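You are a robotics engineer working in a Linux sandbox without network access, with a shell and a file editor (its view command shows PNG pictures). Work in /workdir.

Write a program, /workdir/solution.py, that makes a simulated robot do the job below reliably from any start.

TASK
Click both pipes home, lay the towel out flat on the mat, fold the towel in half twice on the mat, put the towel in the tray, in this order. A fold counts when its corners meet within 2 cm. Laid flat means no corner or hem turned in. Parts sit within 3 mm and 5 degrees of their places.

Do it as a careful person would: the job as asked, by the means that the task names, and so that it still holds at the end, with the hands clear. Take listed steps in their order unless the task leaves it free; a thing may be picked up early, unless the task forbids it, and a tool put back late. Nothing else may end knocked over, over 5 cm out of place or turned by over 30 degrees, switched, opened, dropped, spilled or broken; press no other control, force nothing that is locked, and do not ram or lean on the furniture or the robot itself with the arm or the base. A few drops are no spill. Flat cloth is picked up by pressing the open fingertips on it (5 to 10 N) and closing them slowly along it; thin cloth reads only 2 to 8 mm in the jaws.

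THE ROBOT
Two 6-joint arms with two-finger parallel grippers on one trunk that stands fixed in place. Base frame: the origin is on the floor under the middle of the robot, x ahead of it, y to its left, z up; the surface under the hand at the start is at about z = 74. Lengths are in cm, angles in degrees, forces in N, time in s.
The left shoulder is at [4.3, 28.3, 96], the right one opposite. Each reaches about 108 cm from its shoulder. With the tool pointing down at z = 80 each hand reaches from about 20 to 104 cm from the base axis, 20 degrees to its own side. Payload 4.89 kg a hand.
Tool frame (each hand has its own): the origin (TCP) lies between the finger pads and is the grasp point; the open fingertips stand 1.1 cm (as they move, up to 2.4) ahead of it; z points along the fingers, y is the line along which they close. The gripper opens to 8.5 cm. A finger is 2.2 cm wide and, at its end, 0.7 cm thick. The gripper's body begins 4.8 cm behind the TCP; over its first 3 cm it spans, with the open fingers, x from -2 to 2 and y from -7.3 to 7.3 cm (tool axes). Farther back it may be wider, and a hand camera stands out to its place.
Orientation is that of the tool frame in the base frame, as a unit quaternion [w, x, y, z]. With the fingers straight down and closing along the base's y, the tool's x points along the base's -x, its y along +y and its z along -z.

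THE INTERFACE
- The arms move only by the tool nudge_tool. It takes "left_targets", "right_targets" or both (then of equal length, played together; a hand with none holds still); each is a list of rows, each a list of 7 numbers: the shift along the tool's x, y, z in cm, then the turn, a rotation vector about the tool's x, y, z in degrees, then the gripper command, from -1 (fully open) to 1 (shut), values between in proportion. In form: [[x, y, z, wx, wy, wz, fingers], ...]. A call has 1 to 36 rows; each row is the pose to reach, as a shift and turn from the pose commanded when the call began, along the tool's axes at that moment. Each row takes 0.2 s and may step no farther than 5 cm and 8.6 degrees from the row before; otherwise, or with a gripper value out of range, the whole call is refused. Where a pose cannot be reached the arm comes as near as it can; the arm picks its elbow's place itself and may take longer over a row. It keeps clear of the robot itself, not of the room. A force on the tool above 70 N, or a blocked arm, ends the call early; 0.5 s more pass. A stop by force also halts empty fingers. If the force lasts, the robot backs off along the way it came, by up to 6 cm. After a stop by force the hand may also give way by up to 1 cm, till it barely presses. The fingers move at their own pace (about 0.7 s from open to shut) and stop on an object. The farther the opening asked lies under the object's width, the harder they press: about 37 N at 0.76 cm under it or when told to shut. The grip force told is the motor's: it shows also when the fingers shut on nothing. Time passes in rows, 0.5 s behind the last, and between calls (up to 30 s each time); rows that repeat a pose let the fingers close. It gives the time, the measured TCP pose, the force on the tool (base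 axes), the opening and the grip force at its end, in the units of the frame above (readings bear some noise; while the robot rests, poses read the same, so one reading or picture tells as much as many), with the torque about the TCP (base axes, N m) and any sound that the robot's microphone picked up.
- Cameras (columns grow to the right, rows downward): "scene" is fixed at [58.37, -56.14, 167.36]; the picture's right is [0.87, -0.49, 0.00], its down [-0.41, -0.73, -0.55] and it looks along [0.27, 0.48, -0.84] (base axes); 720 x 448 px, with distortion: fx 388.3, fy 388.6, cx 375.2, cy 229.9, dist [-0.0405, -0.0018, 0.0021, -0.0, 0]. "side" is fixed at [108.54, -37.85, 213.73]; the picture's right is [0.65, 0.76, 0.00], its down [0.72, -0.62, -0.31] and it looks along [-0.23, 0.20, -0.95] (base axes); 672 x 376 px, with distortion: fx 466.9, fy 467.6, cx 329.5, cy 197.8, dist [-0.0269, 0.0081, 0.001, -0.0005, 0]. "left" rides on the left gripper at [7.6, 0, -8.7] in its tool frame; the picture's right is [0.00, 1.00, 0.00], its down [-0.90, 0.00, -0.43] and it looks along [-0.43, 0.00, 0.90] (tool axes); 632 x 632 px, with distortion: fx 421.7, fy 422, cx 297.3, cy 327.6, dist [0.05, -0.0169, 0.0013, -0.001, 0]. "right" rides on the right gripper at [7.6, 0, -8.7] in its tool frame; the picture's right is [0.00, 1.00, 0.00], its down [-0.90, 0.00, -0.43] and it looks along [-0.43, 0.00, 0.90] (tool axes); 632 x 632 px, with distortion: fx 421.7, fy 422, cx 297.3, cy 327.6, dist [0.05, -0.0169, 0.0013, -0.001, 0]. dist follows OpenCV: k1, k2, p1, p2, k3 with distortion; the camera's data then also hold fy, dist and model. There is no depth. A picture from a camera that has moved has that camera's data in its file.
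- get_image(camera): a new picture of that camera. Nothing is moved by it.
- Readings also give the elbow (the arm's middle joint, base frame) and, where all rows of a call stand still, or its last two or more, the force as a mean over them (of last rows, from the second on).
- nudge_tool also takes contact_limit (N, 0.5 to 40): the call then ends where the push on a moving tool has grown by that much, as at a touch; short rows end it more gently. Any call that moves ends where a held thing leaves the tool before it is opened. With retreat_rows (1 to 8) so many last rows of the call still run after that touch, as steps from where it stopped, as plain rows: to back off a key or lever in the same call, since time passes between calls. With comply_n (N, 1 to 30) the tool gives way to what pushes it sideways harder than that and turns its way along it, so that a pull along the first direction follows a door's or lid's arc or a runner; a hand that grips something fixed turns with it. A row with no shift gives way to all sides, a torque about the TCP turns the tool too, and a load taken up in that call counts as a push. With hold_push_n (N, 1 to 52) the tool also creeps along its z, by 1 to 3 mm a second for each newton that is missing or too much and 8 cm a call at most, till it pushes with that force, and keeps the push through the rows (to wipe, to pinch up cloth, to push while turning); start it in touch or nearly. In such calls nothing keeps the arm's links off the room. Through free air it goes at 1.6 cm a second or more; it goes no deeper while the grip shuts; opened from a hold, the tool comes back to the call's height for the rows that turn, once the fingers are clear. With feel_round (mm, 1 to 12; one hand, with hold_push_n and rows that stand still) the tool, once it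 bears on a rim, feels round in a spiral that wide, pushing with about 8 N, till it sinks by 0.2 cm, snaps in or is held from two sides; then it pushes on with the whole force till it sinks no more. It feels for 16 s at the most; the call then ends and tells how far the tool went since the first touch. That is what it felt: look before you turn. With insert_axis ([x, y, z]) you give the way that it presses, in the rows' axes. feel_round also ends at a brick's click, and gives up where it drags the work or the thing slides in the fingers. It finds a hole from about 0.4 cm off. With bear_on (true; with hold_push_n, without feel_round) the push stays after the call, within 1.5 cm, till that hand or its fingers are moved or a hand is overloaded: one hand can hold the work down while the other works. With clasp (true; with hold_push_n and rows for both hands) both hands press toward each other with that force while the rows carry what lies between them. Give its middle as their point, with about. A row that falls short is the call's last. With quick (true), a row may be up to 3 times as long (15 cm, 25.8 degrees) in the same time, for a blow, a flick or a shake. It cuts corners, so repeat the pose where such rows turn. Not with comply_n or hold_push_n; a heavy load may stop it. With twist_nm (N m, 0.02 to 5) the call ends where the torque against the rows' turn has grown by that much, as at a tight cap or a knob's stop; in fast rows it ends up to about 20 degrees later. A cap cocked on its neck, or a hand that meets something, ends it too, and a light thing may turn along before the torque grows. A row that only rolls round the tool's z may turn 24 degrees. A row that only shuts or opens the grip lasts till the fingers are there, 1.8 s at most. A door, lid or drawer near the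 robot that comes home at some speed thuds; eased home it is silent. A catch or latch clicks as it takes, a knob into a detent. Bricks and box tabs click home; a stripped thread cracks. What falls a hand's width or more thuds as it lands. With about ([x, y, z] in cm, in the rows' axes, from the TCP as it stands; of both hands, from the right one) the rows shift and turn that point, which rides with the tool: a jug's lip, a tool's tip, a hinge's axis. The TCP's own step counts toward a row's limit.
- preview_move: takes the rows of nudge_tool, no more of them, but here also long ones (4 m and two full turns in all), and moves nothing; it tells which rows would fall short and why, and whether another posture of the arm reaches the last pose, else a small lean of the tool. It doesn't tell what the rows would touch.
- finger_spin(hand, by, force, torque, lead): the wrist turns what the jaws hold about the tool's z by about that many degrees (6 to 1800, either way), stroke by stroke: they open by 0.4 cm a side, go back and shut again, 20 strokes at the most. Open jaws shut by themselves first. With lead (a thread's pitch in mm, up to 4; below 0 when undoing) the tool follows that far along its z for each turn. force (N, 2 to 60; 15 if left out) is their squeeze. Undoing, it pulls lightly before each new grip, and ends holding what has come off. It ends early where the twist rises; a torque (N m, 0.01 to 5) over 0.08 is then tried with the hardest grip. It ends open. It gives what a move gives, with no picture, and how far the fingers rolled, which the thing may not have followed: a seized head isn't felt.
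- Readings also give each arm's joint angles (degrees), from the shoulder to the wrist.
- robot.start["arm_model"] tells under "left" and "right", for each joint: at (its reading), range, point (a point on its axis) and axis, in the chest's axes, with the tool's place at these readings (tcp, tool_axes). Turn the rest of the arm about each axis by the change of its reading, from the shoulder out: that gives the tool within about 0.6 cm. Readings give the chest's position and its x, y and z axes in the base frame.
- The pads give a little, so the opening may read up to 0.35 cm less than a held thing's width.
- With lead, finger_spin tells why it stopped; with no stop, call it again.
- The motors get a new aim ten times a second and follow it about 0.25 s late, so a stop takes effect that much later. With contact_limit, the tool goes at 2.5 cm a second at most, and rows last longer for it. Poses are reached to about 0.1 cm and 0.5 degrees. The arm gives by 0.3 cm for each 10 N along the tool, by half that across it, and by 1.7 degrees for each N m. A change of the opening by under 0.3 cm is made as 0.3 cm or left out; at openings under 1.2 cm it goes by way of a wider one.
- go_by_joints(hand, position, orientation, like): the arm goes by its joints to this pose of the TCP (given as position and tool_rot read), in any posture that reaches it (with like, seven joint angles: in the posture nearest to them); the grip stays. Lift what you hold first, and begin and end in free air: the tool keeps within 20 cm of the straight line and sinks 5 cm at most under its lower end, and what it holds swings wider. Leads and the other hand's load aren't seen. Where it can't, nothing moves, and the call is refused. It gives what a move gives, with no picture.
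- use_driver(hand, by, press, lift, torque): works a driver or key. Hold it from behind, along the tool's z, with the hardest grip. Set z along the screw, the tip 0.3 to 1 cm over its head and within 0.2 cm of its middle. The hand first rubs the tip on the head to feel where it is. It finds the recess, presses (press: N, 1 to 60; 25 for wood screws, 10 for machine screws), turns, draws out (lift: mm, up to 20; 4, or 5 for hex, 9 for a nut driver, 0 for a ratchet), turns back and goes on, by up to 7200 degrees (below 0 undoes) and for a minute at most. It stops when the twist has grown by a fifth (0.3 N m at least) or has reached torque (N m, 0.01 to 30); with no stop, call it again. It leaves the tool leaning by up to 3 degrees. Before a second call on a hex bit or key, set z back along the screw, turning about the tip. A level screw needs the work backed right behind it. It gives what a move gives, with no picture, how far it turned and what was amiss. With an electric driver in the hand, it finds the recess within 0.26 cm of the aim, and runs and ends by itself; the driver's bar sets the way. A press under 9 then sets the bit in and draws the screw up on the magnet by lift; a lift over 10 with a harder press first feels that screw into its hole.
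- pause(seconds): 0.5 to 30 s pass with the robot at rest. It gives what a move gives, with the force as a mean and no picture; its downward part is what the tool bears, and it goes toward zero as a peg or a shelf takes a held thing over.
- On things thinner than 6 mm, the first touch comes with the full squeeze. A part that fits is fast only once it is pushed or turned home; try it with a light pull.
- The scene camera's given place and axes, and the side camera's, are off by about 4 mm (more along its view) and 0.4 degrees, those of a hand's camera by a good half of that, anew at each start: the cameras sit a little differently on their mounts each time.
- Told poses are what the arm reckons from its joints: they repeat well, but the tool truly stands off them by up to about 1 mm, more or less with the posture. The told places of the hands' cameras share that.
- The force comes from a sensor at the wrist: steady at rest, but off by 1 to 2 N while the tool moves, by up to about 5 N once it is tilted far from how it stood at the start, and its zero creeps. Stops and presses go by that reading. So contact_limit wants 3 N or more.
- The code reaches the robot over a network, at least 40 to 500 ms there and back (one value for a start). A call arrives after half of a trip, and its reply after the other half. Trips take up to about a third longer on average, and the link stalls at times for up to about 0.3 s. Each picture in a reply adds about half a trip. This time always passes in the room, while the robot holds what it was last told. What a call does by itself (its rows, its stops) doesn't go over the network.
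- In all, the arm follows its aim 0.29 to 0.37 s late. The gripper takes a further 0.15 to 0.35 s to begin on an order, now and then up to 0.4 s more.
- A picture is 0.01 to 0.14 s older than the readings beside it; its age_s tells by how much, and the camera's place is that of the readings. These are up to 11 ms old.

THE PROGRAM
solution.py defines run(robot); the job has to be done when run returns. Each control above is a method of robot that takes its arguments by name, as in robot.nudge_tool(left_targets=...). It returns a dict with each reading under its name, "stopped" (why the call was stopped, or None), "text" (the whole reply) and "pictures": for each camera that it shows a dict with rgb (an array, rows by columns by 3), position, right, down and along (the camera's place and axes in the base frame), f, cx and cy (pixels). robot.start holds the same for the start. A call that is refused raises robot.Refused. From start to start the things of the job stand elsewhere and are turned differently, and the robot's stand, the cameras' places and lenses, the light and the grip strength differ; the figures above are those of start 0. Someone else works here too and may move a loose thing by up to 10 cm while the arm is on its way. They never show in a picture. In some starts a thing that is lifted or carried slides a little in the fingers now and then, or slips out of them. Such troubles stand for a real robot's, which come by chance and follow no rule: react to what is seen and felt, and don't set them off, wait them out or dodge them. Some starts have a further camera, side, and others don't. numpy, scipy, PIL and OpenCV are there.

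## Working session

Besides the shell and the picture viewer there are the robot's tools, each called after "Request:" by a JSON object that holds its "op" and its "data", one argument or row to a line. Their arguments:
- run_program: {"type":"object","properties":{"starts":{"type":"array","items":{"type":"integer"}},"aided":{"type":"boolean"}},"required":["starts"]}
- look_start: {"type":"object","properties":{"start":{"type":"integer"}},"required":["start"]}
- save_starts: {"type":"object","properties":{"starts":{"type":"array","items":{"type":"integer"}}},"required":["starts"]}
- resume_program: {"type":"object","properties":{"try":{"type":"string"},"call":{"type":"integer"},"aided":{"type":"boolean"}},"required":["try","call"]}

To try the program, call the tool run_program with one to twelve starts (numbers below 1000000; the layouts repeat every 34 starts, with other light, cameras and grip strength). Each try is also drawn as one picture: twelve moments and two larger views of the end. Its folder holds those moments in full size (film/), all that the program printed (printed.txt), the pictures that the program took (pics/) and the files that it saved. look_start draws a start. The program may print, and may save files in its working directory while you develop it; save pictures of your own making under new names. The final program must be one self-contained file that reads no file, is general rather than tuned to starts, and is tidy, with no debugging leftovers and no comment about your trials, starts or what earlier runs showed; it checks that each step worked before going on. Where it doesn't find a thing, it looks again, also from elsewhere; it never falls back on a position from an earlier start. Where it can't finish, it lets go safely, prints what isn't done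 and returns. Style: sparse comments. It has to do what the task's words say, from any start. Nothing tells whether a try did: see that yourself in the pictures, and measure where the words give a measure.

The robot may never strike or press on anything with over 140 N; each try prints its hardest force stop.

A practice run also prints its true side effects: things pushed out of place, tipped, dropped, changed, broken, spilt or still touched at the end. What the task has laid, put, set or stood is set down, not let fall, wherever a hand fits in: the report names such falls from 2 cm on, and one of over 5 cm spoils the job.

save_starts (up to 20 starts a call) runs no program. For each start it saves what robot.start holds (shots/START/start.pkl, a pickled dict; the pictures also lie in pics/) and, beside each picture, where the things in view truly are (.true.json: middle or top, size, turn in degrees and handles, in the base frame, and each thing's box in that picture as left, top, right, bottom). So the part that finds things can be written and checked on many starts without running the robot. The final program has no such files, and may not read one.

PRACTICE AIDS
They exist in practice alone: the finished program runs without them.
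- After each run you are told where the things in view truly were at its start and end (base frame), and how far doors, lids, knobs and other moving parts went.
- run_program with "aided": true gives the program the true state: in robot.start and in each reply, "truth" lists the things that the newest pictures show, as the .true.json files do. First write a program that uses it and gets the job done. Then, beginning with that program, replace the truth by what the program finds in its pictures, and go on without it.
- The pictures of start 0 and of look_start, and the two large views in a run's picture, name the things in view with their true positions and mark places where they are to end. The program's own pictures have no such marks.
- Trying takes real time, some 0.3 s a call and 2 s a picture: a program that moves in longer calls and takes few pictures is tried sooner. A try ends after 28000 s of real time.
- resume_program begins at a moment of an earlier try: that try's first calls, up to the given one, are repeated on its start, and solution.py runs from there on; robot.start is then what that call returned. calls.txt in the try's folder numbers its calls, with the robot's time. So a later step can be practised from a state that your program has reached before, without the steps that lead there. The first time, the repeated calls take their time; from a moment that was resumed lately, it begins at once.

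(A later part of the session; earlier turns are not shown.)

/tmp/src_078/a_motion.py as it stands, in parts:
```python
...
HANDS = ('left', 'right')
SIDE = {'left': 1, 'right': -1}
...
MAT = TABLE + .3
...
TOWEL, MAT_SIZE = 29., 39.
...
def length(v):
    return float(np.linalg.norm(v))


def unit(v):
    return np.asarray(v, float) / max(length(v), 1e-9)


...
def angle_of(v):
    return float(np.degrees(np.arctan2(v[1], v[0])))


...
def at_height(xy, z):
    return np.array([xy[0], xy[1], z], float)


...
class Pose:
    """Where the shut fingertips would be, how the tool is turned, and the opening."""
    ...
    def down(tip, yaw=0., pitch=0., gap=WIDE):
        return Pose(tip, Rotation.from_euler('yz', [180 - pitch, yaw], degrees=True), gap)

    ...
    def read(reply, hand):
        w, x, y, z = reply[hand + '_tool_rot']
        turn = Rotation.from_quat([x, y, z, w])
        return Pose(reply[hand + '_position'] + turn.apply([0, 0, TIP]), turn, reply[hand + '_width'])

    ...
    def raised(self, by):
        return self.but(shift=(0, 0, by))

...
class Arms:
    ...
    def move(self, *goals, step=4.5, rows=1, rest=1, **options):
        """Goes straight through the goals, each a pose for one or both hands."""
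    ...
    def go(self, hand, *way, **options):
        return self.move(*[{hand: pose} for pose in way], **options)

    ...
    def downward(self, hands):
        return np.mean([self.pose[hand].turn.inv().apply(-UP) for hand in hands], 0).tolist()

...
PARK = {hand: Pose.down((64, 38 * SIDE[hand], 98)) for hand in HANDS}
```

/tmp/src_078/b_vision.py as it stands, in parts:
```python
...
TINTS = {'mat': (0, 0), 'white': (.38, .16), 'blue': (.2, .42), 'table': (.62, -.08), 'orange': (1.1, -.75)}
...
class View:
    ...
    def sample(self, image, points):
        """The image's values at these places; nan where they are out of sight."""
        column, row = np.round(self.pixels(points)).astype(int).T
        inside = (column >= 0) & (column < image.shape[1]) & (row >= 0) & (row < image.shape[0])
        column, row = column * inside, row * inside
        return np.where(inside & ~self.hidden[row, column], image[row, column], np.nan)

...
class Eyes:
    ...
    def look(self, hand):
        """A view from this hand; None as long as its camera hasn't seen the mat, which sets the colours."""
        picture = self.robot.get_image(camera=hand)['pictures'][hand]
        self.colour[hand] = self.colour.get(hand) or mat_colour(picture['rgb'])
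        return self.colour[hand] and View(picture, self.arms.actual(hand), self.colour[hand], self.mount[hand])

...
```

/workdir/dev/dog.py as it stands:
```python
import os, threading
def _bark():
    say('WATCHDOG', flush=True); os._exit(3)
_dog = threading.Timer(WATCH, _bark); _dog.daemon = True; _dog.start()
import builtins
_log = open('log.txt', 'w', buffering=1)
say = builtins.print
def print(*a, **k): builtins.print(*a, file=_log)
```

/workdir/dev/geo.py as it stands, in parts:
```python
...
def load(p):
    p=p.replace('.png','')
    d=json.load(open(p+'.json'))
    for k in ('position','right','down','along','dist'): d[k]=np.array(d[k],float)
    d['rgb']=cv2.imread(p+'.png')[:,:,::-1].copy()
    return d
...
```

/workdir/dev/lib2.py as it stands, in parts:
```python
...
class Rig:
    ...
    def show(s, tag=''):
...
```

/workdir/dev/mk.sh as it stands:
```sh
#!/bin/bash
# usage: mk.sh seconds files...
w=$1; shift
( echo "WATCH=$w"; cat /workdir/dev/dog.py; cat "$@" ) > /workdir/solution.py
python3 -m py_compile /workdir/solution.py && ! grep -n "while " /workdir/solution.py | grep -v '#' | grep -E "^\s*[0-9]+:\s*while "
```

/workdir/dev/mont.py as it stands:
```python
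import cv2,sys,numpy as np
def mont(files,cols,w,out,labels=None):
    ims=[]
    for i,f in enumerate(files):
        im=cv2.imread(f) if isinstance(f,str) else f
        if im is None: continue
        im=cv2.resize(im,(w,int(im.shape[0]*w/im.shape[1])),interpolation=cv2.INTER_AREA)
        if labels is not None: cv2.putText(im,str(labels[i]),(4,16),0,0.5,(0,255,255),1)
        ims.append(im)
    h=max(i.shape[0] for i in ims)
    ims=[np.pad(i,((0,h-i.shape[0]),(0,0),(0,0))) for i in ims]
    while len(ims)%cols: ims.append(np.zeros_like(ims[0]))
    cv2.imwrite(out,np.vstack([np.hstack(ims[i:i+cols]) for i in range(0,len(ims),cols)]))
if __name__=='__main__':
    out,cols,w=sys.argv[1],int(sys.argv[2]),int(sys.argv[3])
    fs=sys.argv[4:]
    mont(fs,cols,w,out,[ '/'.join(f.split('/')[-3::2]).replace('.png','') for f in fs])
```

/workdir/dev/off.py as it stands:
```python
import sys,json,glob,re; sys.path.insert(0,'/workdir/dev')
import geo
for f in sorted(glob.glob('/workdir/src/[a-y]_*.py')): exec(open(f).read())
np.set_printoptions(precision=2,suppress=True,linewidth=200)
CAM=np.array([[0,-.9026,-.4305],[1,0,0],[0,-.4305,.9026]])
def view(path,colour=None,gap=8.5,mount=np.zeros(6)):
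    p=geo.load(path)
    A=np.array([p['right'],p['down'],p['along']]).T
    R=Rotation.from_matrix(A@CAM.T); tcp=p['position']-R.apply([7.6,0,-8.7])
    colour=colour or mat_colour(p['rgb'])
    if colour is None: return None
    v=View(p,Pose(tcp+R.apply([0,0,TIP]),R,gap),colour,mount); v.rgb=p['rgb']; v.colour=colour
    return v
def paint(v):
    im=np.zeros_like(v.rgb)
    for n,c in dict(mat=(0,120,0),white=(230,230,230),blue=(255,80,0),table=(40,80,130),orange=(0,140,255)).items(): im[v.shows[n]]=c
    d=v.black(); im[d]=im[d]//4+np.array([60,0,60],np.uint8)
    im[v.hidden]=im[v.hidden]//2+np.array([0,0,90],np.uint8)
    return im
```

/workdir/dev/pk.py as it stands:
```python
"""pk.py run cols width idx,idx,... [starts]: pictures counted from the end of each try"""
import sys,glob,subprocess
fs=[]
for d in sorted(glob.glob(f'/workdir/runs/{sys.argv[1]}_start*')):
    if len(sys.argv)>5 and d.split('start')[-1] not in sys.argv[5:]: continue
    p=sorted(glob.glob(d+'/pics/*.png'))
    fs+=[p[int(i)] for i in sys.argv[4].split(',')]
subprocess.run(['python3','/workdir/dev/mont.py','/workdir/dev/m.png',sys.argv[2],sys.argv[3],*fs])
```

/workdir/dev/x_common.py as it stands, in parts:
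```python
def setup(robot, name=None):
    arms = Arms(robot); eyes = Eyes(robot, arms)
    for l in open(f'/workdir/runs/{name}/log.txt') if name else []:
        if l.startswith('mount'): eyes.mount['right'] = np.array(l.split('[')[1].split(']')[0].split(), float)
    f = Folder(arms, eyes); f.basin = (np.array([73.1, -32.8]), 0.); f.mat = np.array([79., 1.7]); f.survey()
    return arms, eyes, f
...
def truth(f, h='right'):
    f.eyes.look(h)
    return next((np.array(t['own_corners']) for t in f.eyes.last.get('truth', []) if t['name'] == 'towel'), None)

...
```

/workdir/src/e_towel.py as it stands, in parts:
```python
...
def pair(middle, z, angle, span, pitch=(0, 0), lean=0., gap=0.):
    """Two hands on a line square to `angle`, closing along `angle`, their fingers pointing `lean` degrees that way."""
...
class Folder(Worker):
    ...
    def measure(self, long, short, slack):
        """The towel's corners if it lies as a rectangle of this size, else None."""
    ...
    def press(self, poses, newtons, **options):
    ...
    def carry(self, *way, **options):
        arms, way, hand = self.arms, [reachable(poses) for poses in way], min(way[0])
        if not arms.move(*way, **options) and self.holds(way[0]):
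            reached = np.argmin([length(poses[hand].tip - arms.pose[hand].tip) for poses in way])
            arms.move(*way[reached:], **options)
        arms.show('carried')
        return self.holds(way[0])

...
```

View /workdir/dev/m.png

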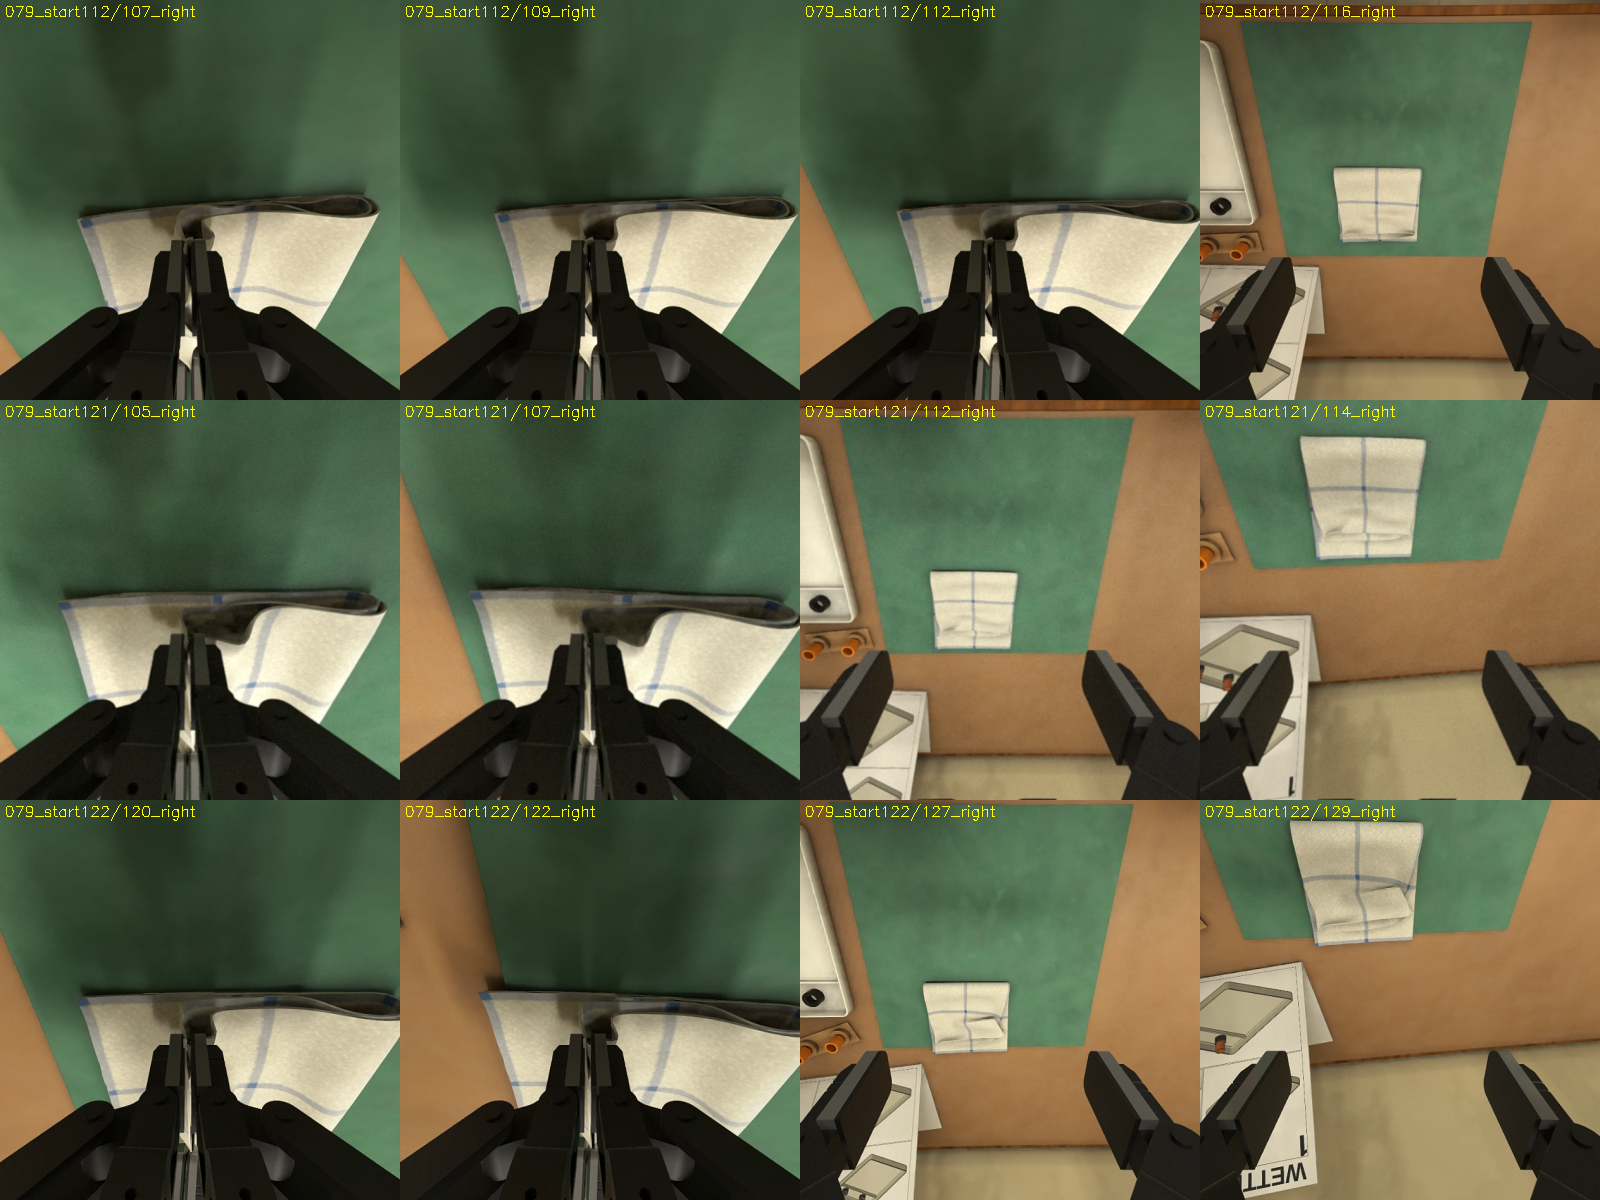

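```bash
cd /workdir; python3 dev/pk.py 079 3 520 -1 114 118 119; python3 dev/mont.py dev/m2.png 2 720 start0/pics/000_scene.png start0/pics/000_side.png; python3 - <<'E'
import cv2,numpy as np
a=cv2.imread('/workdir/dev/m.png');b=cv2.imread('/workdir/dev/m2.png')
w=max(a.shape[1],b.shape[1]); f=lambda i:np.pad(i,((0,0),(0,w-i.shape[1]),(0,0)))
cv2.imwrite('/workdir/dev/m.png',np.vstack([f(a),f(b)]))
E
grep -E "^#|^measure|pair|span|corner " runs/079_start119/log.txt | cut -c1-200
```

```text
# V (2.6, 2.0, 3)
   pair [79.6 21.2] [80.6 45.2] hem 29 wind 284 doubt 3 22 rank 9
   pair [79.6 21.2] [74.2 43.2] hem 36 wind 347 doubt 3 8 rank -3
   pair [80.6 45.2] [66.2 36.7] hem 19 wind 150 doubt 22 1 rank 7
   pair [74.2 43.2] [66.2 36.7] hem 12 wind 69 doubt 8 1 rank 17
   pair [66.2 36.7] [79.6 21.2] hem 24 wind 133 doubt 1 3 rank 33
# lay out 0 pairs 1 area 275
 corner right [79.6 21.2] (array([80.1, 20.9]), 85, {'left': np.float64(12.3), 'right': np.float64(9.4)})
 corner left [66.2 36.7] (array([66. , 36.4]), 25, {'left': np.float64(3.8000000000000003), 'right': np.float64(10.600000000000001)})
 corner left [66.  36.4] (array([66.3, 36.3]), 27, {'left': np.float64(13.700000000000001), 'right': np.float64(11.8)})
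span 23.6
measure [[65.2, 15.6], [65.0, -13.8], [90.9, -12.9], [92.7, 16.1]] sides [29.4 25.8 29.1 27.5] diag 38.4 40.7 strays [0.5 0.5] area 775
   pair [ 64.5 -13.4] [ 90.7 -12.9] hem 26 wind 0 doubt 2 4 rank 44
   pair [ 90.7 -12.9] [92.2 16.4] hem 29 wind 0 doubt 4 3 rank 45
   pair [92.2 16.4] [65.3 15.3] hem 27 wind 3 doubt 3 5 rank 43
   pair [65.3 15.3] [ 64.5 -13.4] hem 28 wind 0 doubt 5 2 rank 45
# lay out 1 pairs 2 area 775
 corner right [ 64.5 -13.4] (array([ 64.5, -13.3]), -5, {'left': np.float64(27.0), 'right': np.float64(15.3)})
 corner left [65.3 15.3] (array([64.2, 15. ]), 6, {'left': np.float64(13.0), 'right': 29.0})
span 23.5
measure [[65.0, 16.2], [64.7, -13.1], [91.7, -11.8], [92.9, 17.2]] sides [29.3 27.  29.1 27.9] diag 38.8 41.3 strays [0.7 0.3] area 794
measure [[64.9, 16.4], [65.6, -12.4], [92.2, -12.6], [91.8, 16.6]] sides [28.8 26.6 29.1 26.9] diag 39.8 39.1 strays [0.2 0.4] area 778
measure [[65.3, 16.4], [65.3, -12.5], [91.6, -11.9], [92.8, 17.3]] sides [28.9 26.3 29.2 27.5] diag 38.6 40.6 strays [0.2 0.4] area 784
   pair [ 65.2 -12.8] [ 91.5 -12.3] hem 26 wind 0 doubt 2 0 rank 48
   pair [ 91.5 -12.3] [93.  17.8] hem 30 wind 0 doubt 0 5 rank 47
   pair [93.  17.8] [65.  16.5] hem 28 wind 1 doubt 5 2 rank 45
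   pair [65.  16.5] [ 65.2 -12.8] hem 29 wind 0 doubt 2 2 rank 49
# lay out 2 pairs 3 area 784
 corner right [ 65.2 -12.8] (array([ 65.3, -12.8]), 2, {'left': np.float64(27.400000000000002), 'right': np.float64(16.3)})
 corner left [65.  16.5] (array([63.7, 15.7]), 2, {'left': np.float64(13.3), 'right': 29.0})
 corner left [63.7 15.7] (array([63.8, 15.7]), 1, {'left': np.float64(14.700000000000001), 'right': 29.0})
span 23.4
measure [[65.3, 16.3], [64.6, -12.8], [91.3, -12.6], [92.9, 16.8]] sides [29.1 26.7 29.4 27.6] diag 38.9 40.9 strays [0.9 0.3] area 791
measure [[65.4, 16.0], [65.6, -12.7], [91.8, -13.7], [92.2, 15.5]] sides [28.6 26.3 29.2 26.8] diag 39.7 38.8 strays [0.2 0.4] area 772
```

View /workdir/dev/m.png

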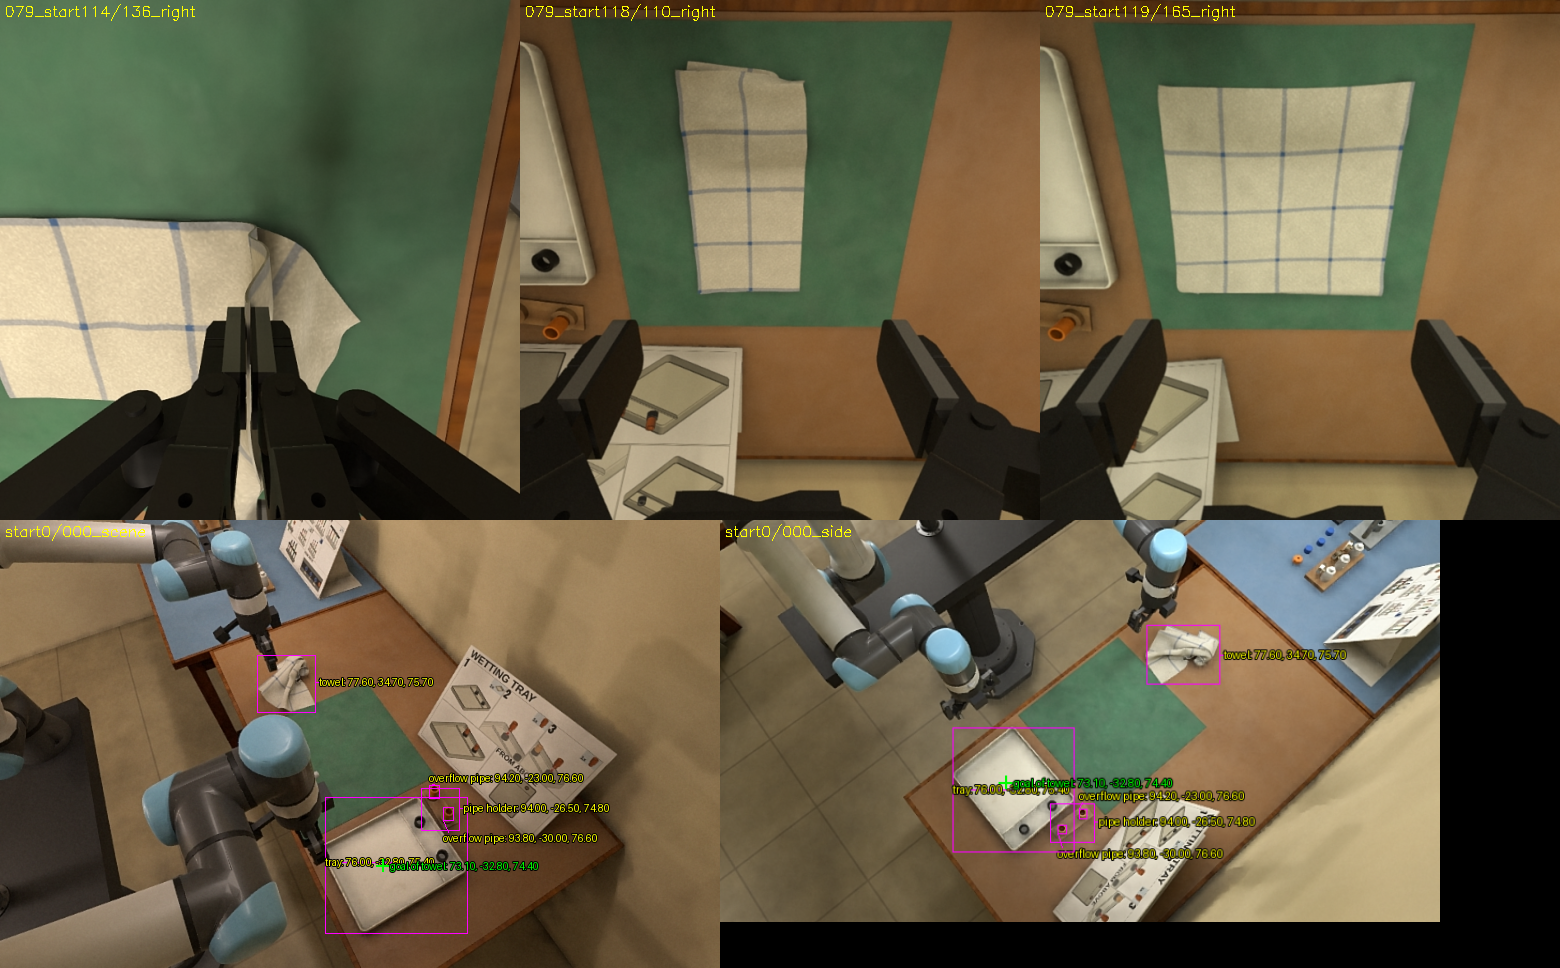

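```bash
cd /workdir; cat > dev/t1.py <<'E'
exec(open('/workdir/dev/off.py').read())
for s,name in ((114,'136'),):
    P=sorted(glob.glob(f'/workdir/runs/079_start{s}/pics/*right.png'))
    col=view(P[0]).colour
    v=view(P[-1],col,0)
    for x in np.arange(61,54,-.25):
        pts=[(x,y,74.) for y in np.arange(-12,-4,.5)]
        print(x,[round(float(np.nanmedian(v.sample(i,pts))),2) for i in (v.tint[...,0],v.tint[...,1],v.light)], [n for n in TINTS if np.nanmean(v.sample(v.shows[n],pts))>.5])
E
python3 dev/t1.py 2>&1 | grep -v Warn; python3 dev/mont.py dev/m.png 4 400 $(ls runs/079_start119/film/* | head -12); cat dev/at.py
```

```text
  print(x,[round(float(np.nanmedian(v.sample(i,pts))),2) for i in (v.tint[...,0],v.tint[...,1],v.light)], [n for n in TINTS if np.nanmean(v.sample(v.shows[n],pts))>.5])
  print(x,[round(float(np.nanmedian(v.sample(i,pts))),2) for i in (v.tint[...,0],v.tint[...,1],v.light)], [n for n in TINTS if np.nanmean(v.sample(v.shows[n],pts))>.5])
61.0 [0.01, -0.0, 0.64] ['mat']
60.75 [0.01, -0.01, 0.64] ['mat']
60.5 [0.02, -0.01, 0.63] ['mat']
60.25 [0.01, -0.01, 0.61] ['mat']
60.0 [0.01, -0.01, 0.61] ['mat']
59.75 [0.01, -0.02, 0.6] ['mat']
59.5 [0.0, -0.02, 0.59] ['mat']
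59.25 [0.22, -0.06, 0.57] ['mat']
59.0 [0.63, -0.14, 0.56] ['table']
58.75 [0.63, -0.16, 0.58] ['table']
58.5 [0.89, -0.56, 0.27] ['orange']
58.25 [0.84, -0.51, 0.41] ['orange']
58.0 [0.83, -0.49, 0.42] ['orange']
57.75 [0.82, -0.42, 0.41] []
57.5 [0.77, -0.29, 0.44] ['table']
57.25 [0.35, 0.21, 0.63] ['white']
57.0 [0.42, 0.08, 0.66] ['white']
56.75 [0.43, 0.01, 0.56] ['white']
56.5 [nan, nan, nan] []
56.25 [nan, nan, nan] []
56.0 [nan, nan, nan] []
55.75 [nan, nan, nan] []
55.5 [nan, nan, nan] []
55.25 [nan, nan, nan] []
55.0 [nan, nan, nan] []
54.75 [nan, nan, nan] []
54.5 [nan, nan, nan] []
54.25 [nan, nan, nan] []
"""at.py run start: calls at which the towel was measured"""
import sys,re
d=f'/workdir/runs/{sys.argv[1]}_start{sys.argv[2]}'
calls=[l.split() for l in open(d+'/calls.txt') if l[0].isdigit()]
t=0
for l in open(d+'/log.txt'):
    m=re.search(r'TRUTH ([\d.]+)',l)
    if m: t=float(m.group(1))
    if l.startswith('measure'):
        c=[c for c in calls if float(c[1])<=t+.01][-1]; print(sys.argv[2],'call',c[0],'area',l.split('area')[1].strip(),end='; ')
print()
```

View /workdir/dev/m.png

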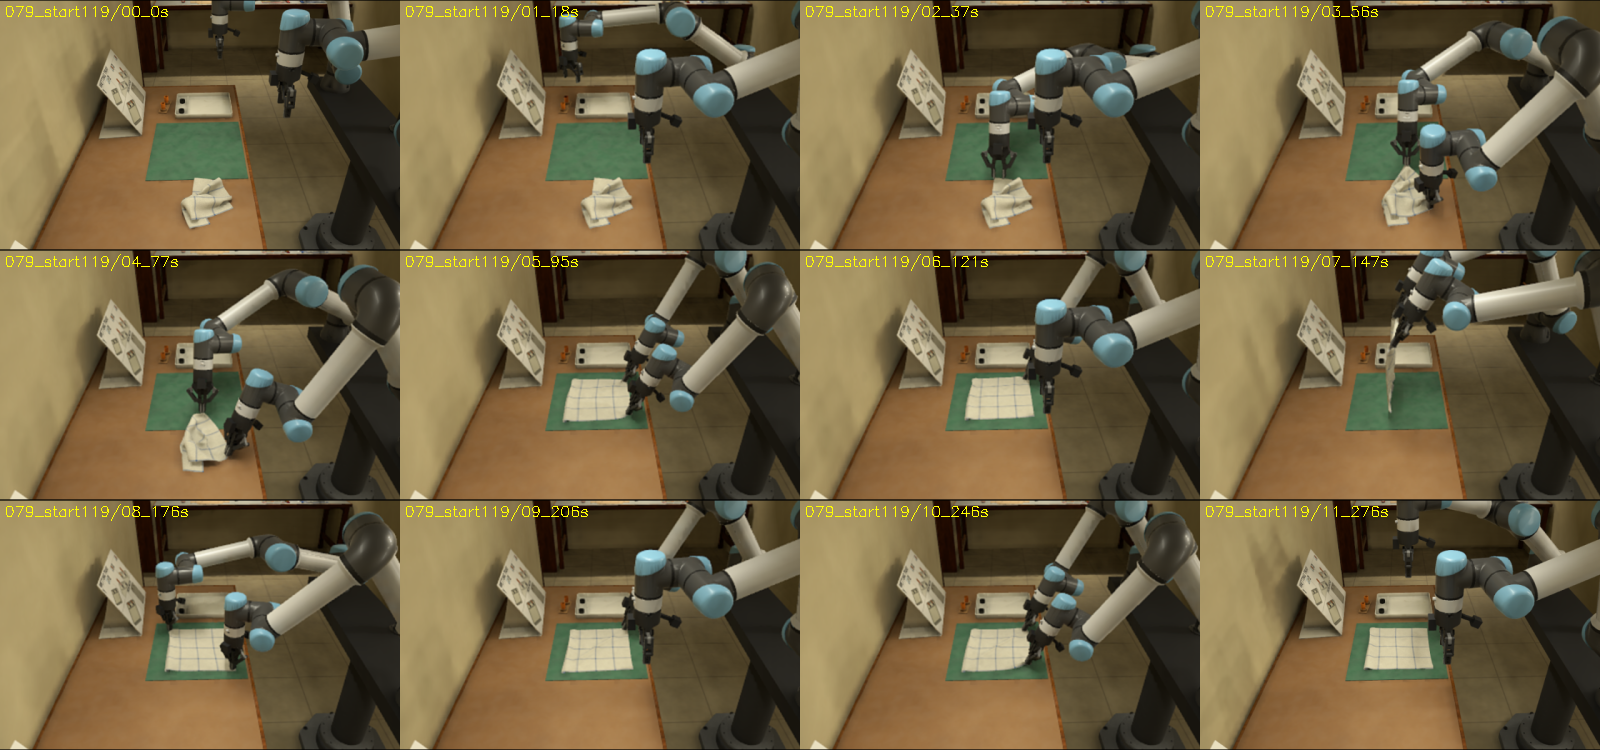

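```bash
cd /workdir; cat > dev/x4.py <<'E'
def slide(f, spot, shift, angle, turn=0, newtons=4):
    arms = f.arms
    pose = Pose.down(at_height(spot, MAT + .2), angle, 0, 6)
    arms.move({'right': pose.raised(10), 'left': PARK['left']}, rest=0)
    f.press({'right': pose}, newtons)
    p = arms.pose['right']
    goal = Pose(p.tip + at_height(shift, 0), Rotation.from_euler('z', turn, degrees=True) * p.turn, p.gap)
    arms.move({'right': goal}, step=.7, hold_push_n=newtons, insert_axis=arms.downward(['right']))
    arms.go('right', arms.pose['right'].raised(2), arms.pose['right'].raised(12), step=1.5, rest=0)

def run(robot):
    arms, eyes, f = setup(robot, '071_start129')
    quad = f.measure(TOWEL, TOWEL / 2, 1.6)
    near, far = quad[:2].mean(0), quad[2:].mean(0); way = unit(far - near)
    EDGE = 57.5
    slide(f, near + 8 * way, np.array([EDGE - 2.6 - near[0], 0]), angle_of(way), -(angle_of(quad[0] - quad[1]) - 90))
    arms.go('right', Pose.down((66, near[1], 102))); truth(f)
    span = length(quad[0] - quad[1]) - 4.4
    P = lambda x, z, lean=85, gap=5, pitch=(20, 20): pair(np.array([x, near[1]]), z, 0, span, pitch, lean, gap)
    ok = arms.move({h: Pose.down((56, 20 * SIDE[h], 92), -90 * SIDE[h], 20, 5) for h in HANDS}, P(51, 84, 45), P(52, 73.3))
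    arms.show('before'); print(ok, arms.reply['left_joint angles'], arms.reply['right_joint angles']); truth(f)
    arms.move(P(EDGE - 1., 73.3), step=1, contact_limit=4); arms.show('at'); truth(f)
    arms.move(P(EDGE - 1., 74.1, gap=0), rows=6, rest=3); arms.show('shut'); truth(f); f.eyes.look('left')
    f.carry(P(EDGE + 1.5, 77.5, 60, 0), step=1.5); truth(f)
    f.carry(P(EDGE + 6, 82, 25, 0, (25, 10)), step=1.5); truth(f)
    f.carry(P(EDGE + 12, 85, 0, 0, (25, 5)), step=1.5); truth(f)
E
dev/mk.sh 900 src/[a-y]_*.py dev/hook.py dev/x_common.py dev/x_c2.py dev/x4.py
```

```text
(no output)
```

Request:
{"op": "resume_program", "data": {
  "try": "071_start129",
  "call": 102,
  "aided": true
}}

```text
start 129: the program ran to its end; ended at 224 s after 23 calls; force stops 0; side effects: none; picture: runs/080_start129/film.png
truly, at the start (base frame, cm): overflow pipe middle [95.1, -23.8, 76.6], turned -180.0 degrees; overflow pipe middle [95.2, -30.8, 76.6], turned -180.0 degrees; towel middle [77.6, 34.7, 75.7], its own corners [[74.4, 43.0, 74.1], [81.9, 38.4, 74.1], [79.9, 20.9, 74.5], [66.4, 36.3, 74.2]], 32% lying open; mat top [79.0, 1.7, 74.3], turned -90.0 degrees; wet tray top [73.1, -32.8, 74.4], turned -90.0 degrees; tray middle [76.0, -32.8, 75.4], turned -90.0 degrees; pipe holder middle [95.2, -27.3, 74.8], turned -90.0 degrees
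truly, at the end (base frame, cm): overflow pipe middle [87.1, -27.7, 76.4], turned -179.0 degrees; overflow pipe middle [87.1, -37.7, 76.4], turned -179.0 degrees; towel middle [69.6, -1.0, 74.4], its own corners [[84.3, -8.5, 75.3], [55.1, -7.8, 73.3], [55.4, -7.4, 72.5], [84.3, -8.1, 74.9]], 50% lying open; mat top [79.0, 1.7, 74.3], turned -90.0 degrees; wet tray top [73.2, -32.8, 74.4], turned -90.0 degrees; tray middle [76.1, -32.8, 75.4], turned -90.0 degrees; pipe holder middle [95.2, -27.3, 74.8], turned -90.0 degrees
```

```bash
cd /workdir; cut -c1-230 runs/080_start129/log.txt; python3 dev/mont.py dev/m.png 4 400 $(ls runs/080_start129/pics/*.png | tail -8) $(ls runs/080_start129/film/* | tail -4)
```

```text
      TRUTH 194.6 overflow pipe ([87.1, -27.7, 76.4], 0, -179.0) ; overflow pipe ([87.1, -37.7, 76.4], 0, -179.0) ; towel ([[92.2, -8.1, 75.3], [63.3, -8.1, 74.7], [63.3, -7.7, 74.4], [92.2, -7.7, 74.9]], 'top', 75.7, 'D', [28.9, 
   blob [124.8 -22.1] 262 0.0 1.0 False
   blob [77.5 -0.7] 426 0.117 0.99 True
measure [[62.5, 6.6], [63.1, -8.0], [92.1, -7.9], [92.2, 6.6]] sides [14.5 29.1 14.5 29.6] diag 32.9 32.6 strays [0.3 0.3] area 426
   PUSHROWS 13 dt 3.2 {'right': ([-0.06, -0.05, 0.02], 6.01, [0.7, 0.2, 2.1])} ["right joints allow a turn about the tool's z of: [140.0, -200.0]"]
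      TRUTH 208.6 towel ([[84.3, -8.5, 75.3], [55.1, -7.8, 73.3], [55.4, -7.4, 72.5], [84.3, -8.1, 74.9]], 'top', 75.3, 'D', [29.3, 0.9, 29.0, 0.6, 29.1, 29.2]) ; tray ([76.1, -32.8, 75.4], 0, -90.0)
   NOT ARRIVED 214.2 None {'left': [-0.1, -0.1, 1.9], 'right': [-0.1, 0.1, 2.1]}
   TEXT clock: 214.2 | left_position: [49.7, 5.02, 75.65] | left_tool_rot: [0.535, 0.615, 0.465, 0.345] | left_wrist_force: [-0.8, -2.1, 1.5] | left_ft_torque: [0.06, 0.09, 0.22] | left_width: 4.99 | left_grasp_force: 0.0 | left_j
before t 214.2 | l [51.91, 4.21, 75.2] F[-0.8, -2.1, 1.5] w4.99 | r [51.85, -5.68, 75.41] F[-1.3, -0.1, 0.7] w4.96  
False [31.5, 72.9, 0.0, 120.8, 272.6, 101.1, -83.6] [28.9, 71.8, 0.0, 123.9, 272.8, 98.1, -83.5]
   NOT ARRIVED 215.9 None {'left': [-3.0, -0.2, 1.3], 'right': [-3.8, 0.2, 1.8]}
   TEXT clock: 215.9 | left_position: [51.31, 4.98, 74.98] | left_tool_rot: [0.54, 0.612, 0.456, 0.355] | left_wrist_force: [-0.6, -2.1, 1.4] | left_ft_torque: [0.04, 0.1, 0.22] | left_width: 4.99 | left_grasp_force: 0.1 | left_jo
at t 215.9 | l [53.53, 4.17, 74.58] F[-0.6, -2.1, 1.4] w4.99 | r [52.7, -5.59, 75.13] F[-1.8, -0.2, 0.8] w4.96  
   NOT ARRIVED 217.7 None {'left': [-3.0, -0.2, 0.5], 'right': [-3.1, 0.3, 0.8]}
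   TEXT clock: 217.7 | left_position: [51.3, 4.98, 74.98] | left_tool_rot: [0.54, 0.612, 0.456, 0.355] | left_wrist_force: [-0.6, -2.0, 1.3] | left_ft_torque: [0.04, 0.07, 0.2] | left_width: 4.19 | left_grasp_force: 0.1 | left_joi
shut t 217.7 | l [53.52, 4.17, 74.58] F[-0.6, -2.0, 1.3] w4.19 | r [53.42, -5.5, 74.94] F[-1.9, -0.3, 0.9] w4.15  
carried t 219.9 | l [58.94, 4.34, 77.53] F[-0.2, -1.3, 0.9] w0.0 | r [58.9, -5.81, 77.55] F[-1.7, -0.7, 0.3] w0.0  
      TRUTH 219.9 pipe holder ([95.2, -27.3, 74.8], 0, -90.0)
carried t 221.9 | l [63.47, 4.31, 82.0] F[-0.3, 0.2, -0.4] w0.0 | r [63.41, -5.82, 82.1] F[-1.0, -0.1, 0.1] w0.0  
carried t 223.9 | l [69.43, 4.32, 85.07] F[-0.3, 0.4, -1.0] w0.0 | r [69.42, -5.84, 85.06] F[-0.2, -0.3, -0.1] w0.0  
```

View /workdir/dev/m.png

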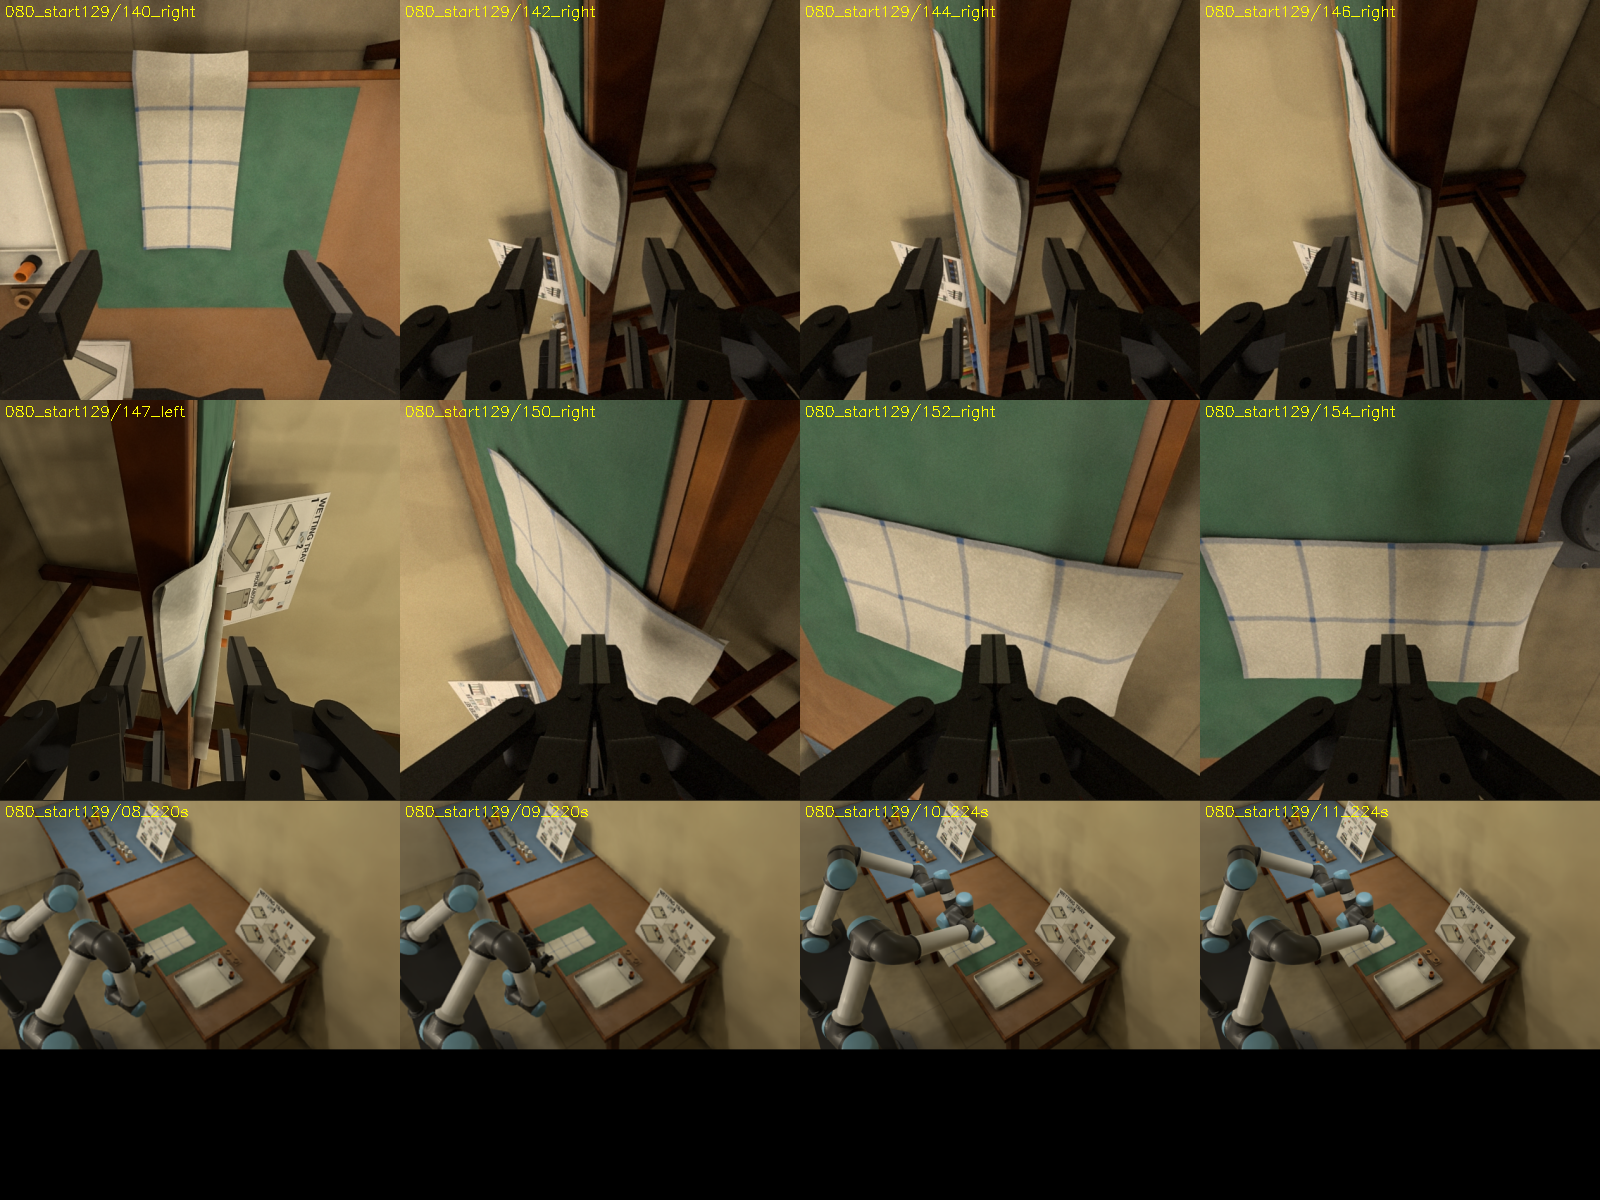

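```bash
cd /workdir; python3 - <<'E'
s=open('dev/x4.py').read()
s=s[:s.index("    span = length(quad[0]")]+'''    span = length(quad[0] - quad[1]) - 4.4
    P = lambda x, z, lean=85, gap=5, pitch=(20, 20): pair(np.array([x, near[1]]), z, 0, span, pitch, lean, gap)
    def preview(poses):
        t = {}
        for hand, p in poses.items():
            origin, back = arms.pose[hand].tcp, arms.pose[hand].turn.inv()
            t[hand + '_targets'] = [[*back.apply(p.tcp - origin).tolist(), *(back * p.turn).as_rotvec(degrees=True).tolist(), 0.]]
        return robot.preview_move(**t)['text'].replace('\\n', ' | ')[:330]
    arms.move({h: Pose.down((56, 20 * SIDE[h], 92), -90 * SIDE[h], 20, 5) for h in HANDS}, P(52, 80, 45))
    for lean in (50, 60, 70, 80):
        for pitch in ((20, 20), (30, 30), (40, 40)):
            print(lean, pitch, preview(P(57, 73.6, lean, pitch=pitch)))
    arms.move(P(52, 73.3, 85)); print(arms.reply['text'][-900:])
'''
open('dev/x4.py','w').write(s)
E
dev/mk.sh 900 src/[a-y]_*.py dev/hook.py dev/x_common.py dev/x_c2.py dev/x4.py; python3 - <<'E'
import pickle
d=pickle.load(open('/workdir/shots/0/start.pkl','rb'))
for j in d['arm_model']['right']['joints'] if 'joints' in d['arm_model']['right'] else d['arm_model']['right'].items(): print(j)
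E
```

```text
('at', [0.62, 9.38, 0.0, 98.05, 107.52, 89.99, 0.7])
('range', [[-170.0, 170.0], [-95.0, 112.0], [0.0, 0.0], [2.0, 164.0], [-66.0, 273.0], [-170.0, 170.0], [-175.0, 175.0]])
('point', [[6.0, -42.0, 0.0], [5.85, -28.2, 0.0], [5.85, -28.2, 0.0], [12.92, -41.23, 41.93], [50.32, -40.82, 30.19], [50.18, -28.12, 30.19], [60.2, -28.01, 20.2]])
('axis', [[0.0, 0.0, 1.0], [-0.0108, 0.9999, 0.0], [0.0, 0.0, 0.0], [-0.0108, 0.9999, 0.0], [0.0108, -0.9999, 0.0], [-0.9999, -0.0108, -0.0015], [0.0015, 0.0002, -1.0]])
('slides', [False, False, False, False, False, False, False])
('tcp', [60.22, -28.01, 6.0])
('tool_axes', [[-1.0, 0.0015, -0.0015], [0.0015, 1.0, 0.0002], [0.0015, 0.0002, -1.0]])
```

Request:
{"op": "resume_program", "data": {
  "try": "071_start129",
  "call": 102,
  "aided": true
}}

```text
start 129: the program ran to its end; ended at 216 s after 24 calls; force stops 0; side effects: none; picture: runs/081_start129/film.png
truly, at the start (base frame, cm): overflow pipe middle [95.1, -23.8, 76.6], turned -180.0 degrees; overflow pipe middle [95.2, -30.8, 76.6], turned -180.0 degrees; towel middle [77.6, 34.7, 75.7], its own corners [[74.4, 43.0, 74.1], [81.9, 38.4, 74.1], [79.9, 20.9, 74.5], [66.4, 36.3, 74.2]], 32% lying open; mat top [79.0, 1.7, 74.3], turned -90.0 degrees; wet tray top [73.1, -32.8, 74.4], turned -90.0 degrees; tray middle [76.0, -32.8, 75.4], turned -90.0 degrees; pipe holder middle [95.2, -27.3, 74.8], turned -90.0 degrees
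truly, at the end (base frame, cm): overflow pipe middle [87.1, -27.7, 76.4], turned -179.0 degrees; overflow pipe middle [87.1, -37.7, 76.4], turned -179.0 degrees; towel middle [69.7, -1.0, 74.4], its own corners [[84.3, -8.5, 75.3], [55.1, -7.8, 73.4], [55.4, -7.4, 72.6], [84.3, -8.1, 74.9]], 50% lying open; mat top [79.0, 1.7, 74.3], turned -90.0 degrees; wet tray top [73.2, -32.8, 74.4], turned -90.0 degrees; tray middle [76.1, -32.8, 75.4], turned -90.0 degrees
```

```bash
cd /workdir; tail -n +5 runs/081_start129/log.txt | cut -c1-400
```

```text
   PUSHROWS 13 dt 3.3 {'right': ([-0.02, -0.02, 0.01], 6.01, [0.3, -0.6, 2.5])} ["right joints allow a turn about the tool's z of: [140.0, -200.0]"]
      TRUTH 208.6 towel ([[84.3, -8.5, 75.3], [55.1, -7.8, 73.4], [55.4, -7.4, 72.6], [84.3, -8.1, 74.9]], 'top', 75.3, 'D', [29.3, 0.9, 29.0, 0.6, 29.0, 29.2]) ; tray ([76.1, -32.8, 75.4], 0, -90.0)
50 (20, 20) every row is in reach
50 (30, 30) every row is in reach
50 (40, 40) every row is in reach
60 (20, 20) every row is in reach
60 (30, 30) every row is in reach
60 (40, 40) every row is in reach
70 (20, 20) every row is in reach
70 (30, 30) every row is in reach
70 (40, 40) every row is in reach
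80 (20, 20) every row is in reach
80 (30, 30) right hand would fall short: row 1 (row 1: joint 4 at its end (1 is at the shoulder); short by 0.3 cm and 2.0 degrees; another posture of the arm reaches the last pose)
80 (40, 40) right hand would fall short: row 1 (row 1: joint 4 at its end (1 is at the shoulder); short by 0.4 cm and 2.0 degrees; another posture of the arm reaches the last pose)
   NOT ARRIVED 216.2 None {'left': [0.1, -0.1, 1.2], 'right': [0.1, 0.2, 1.3]}
   TEXT clock: 216.2 | left_position: [49.9, 5.08, 74.98] | left_tool_rot: [0.534, 0.618, 0.464, 0.342] | left_wrist_force: [0.0, -1.8, 1.5] | left_ft_torque: [0.07, 0.12, 0.16] | left_width: 4.99 | left_grasp_force: 0.0 | left_joint angles: [31.0, 73.7, 0.0, 120.3, 272.5, 100.3, -83.7] | left_elbow: [40.6, 20.4, 107.99] | right_position: [49.87, -6.41, 75.11] | right_tool_rot: [-0.526, 0.622, -0.
618, 0.464, 0.342]
left_wrist_force: [0.0, -1.8, 1.5]
left_ft_torque: [0.07, 0.12, 0.16]
left_width: 4.99
left_grasp_force: 0.0
left_joint angles: [31.0, 73.7, 0.0, 120.3, 272.5, 100.3, -83.7]
left_elbow: [40.6, 20.4, 107.99]
right_position: [49.87, -6.41, 75.11]
right_tool_rot: [-0.526, 0.622, -0.474, 0.334]
right_wrist_force: [-1.8, 0.1, 1.4]
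right_ft_torque: [0.18, 0.2, -0.02]
right_width: 5.08
right_grasp_force: 0.0
right_joint angles: [29.1, 72.9, 0.0, 122.7, 272.7, 98.6, -83.2]
right_elbow: [41.19, -21.69, 108.5]
right hand out of reach, approached as far as the arm can: row 5 (row 5: joint 4 at its end (1 is at the shoulder); short by 0.4 cm and 2.0 degrees)
left joints allow a turn about the tool's z of: [90.0, -250.0]
right joints allow a turn about the tool's z of: [250.0, -90.0]
chest position: [-0.01, 0.02, 96.0]
chest axes: [[1.0, 0.0, 0.0], [0.0, 1.0, 0.0], [0.0, 0.0, 1.0]]
```

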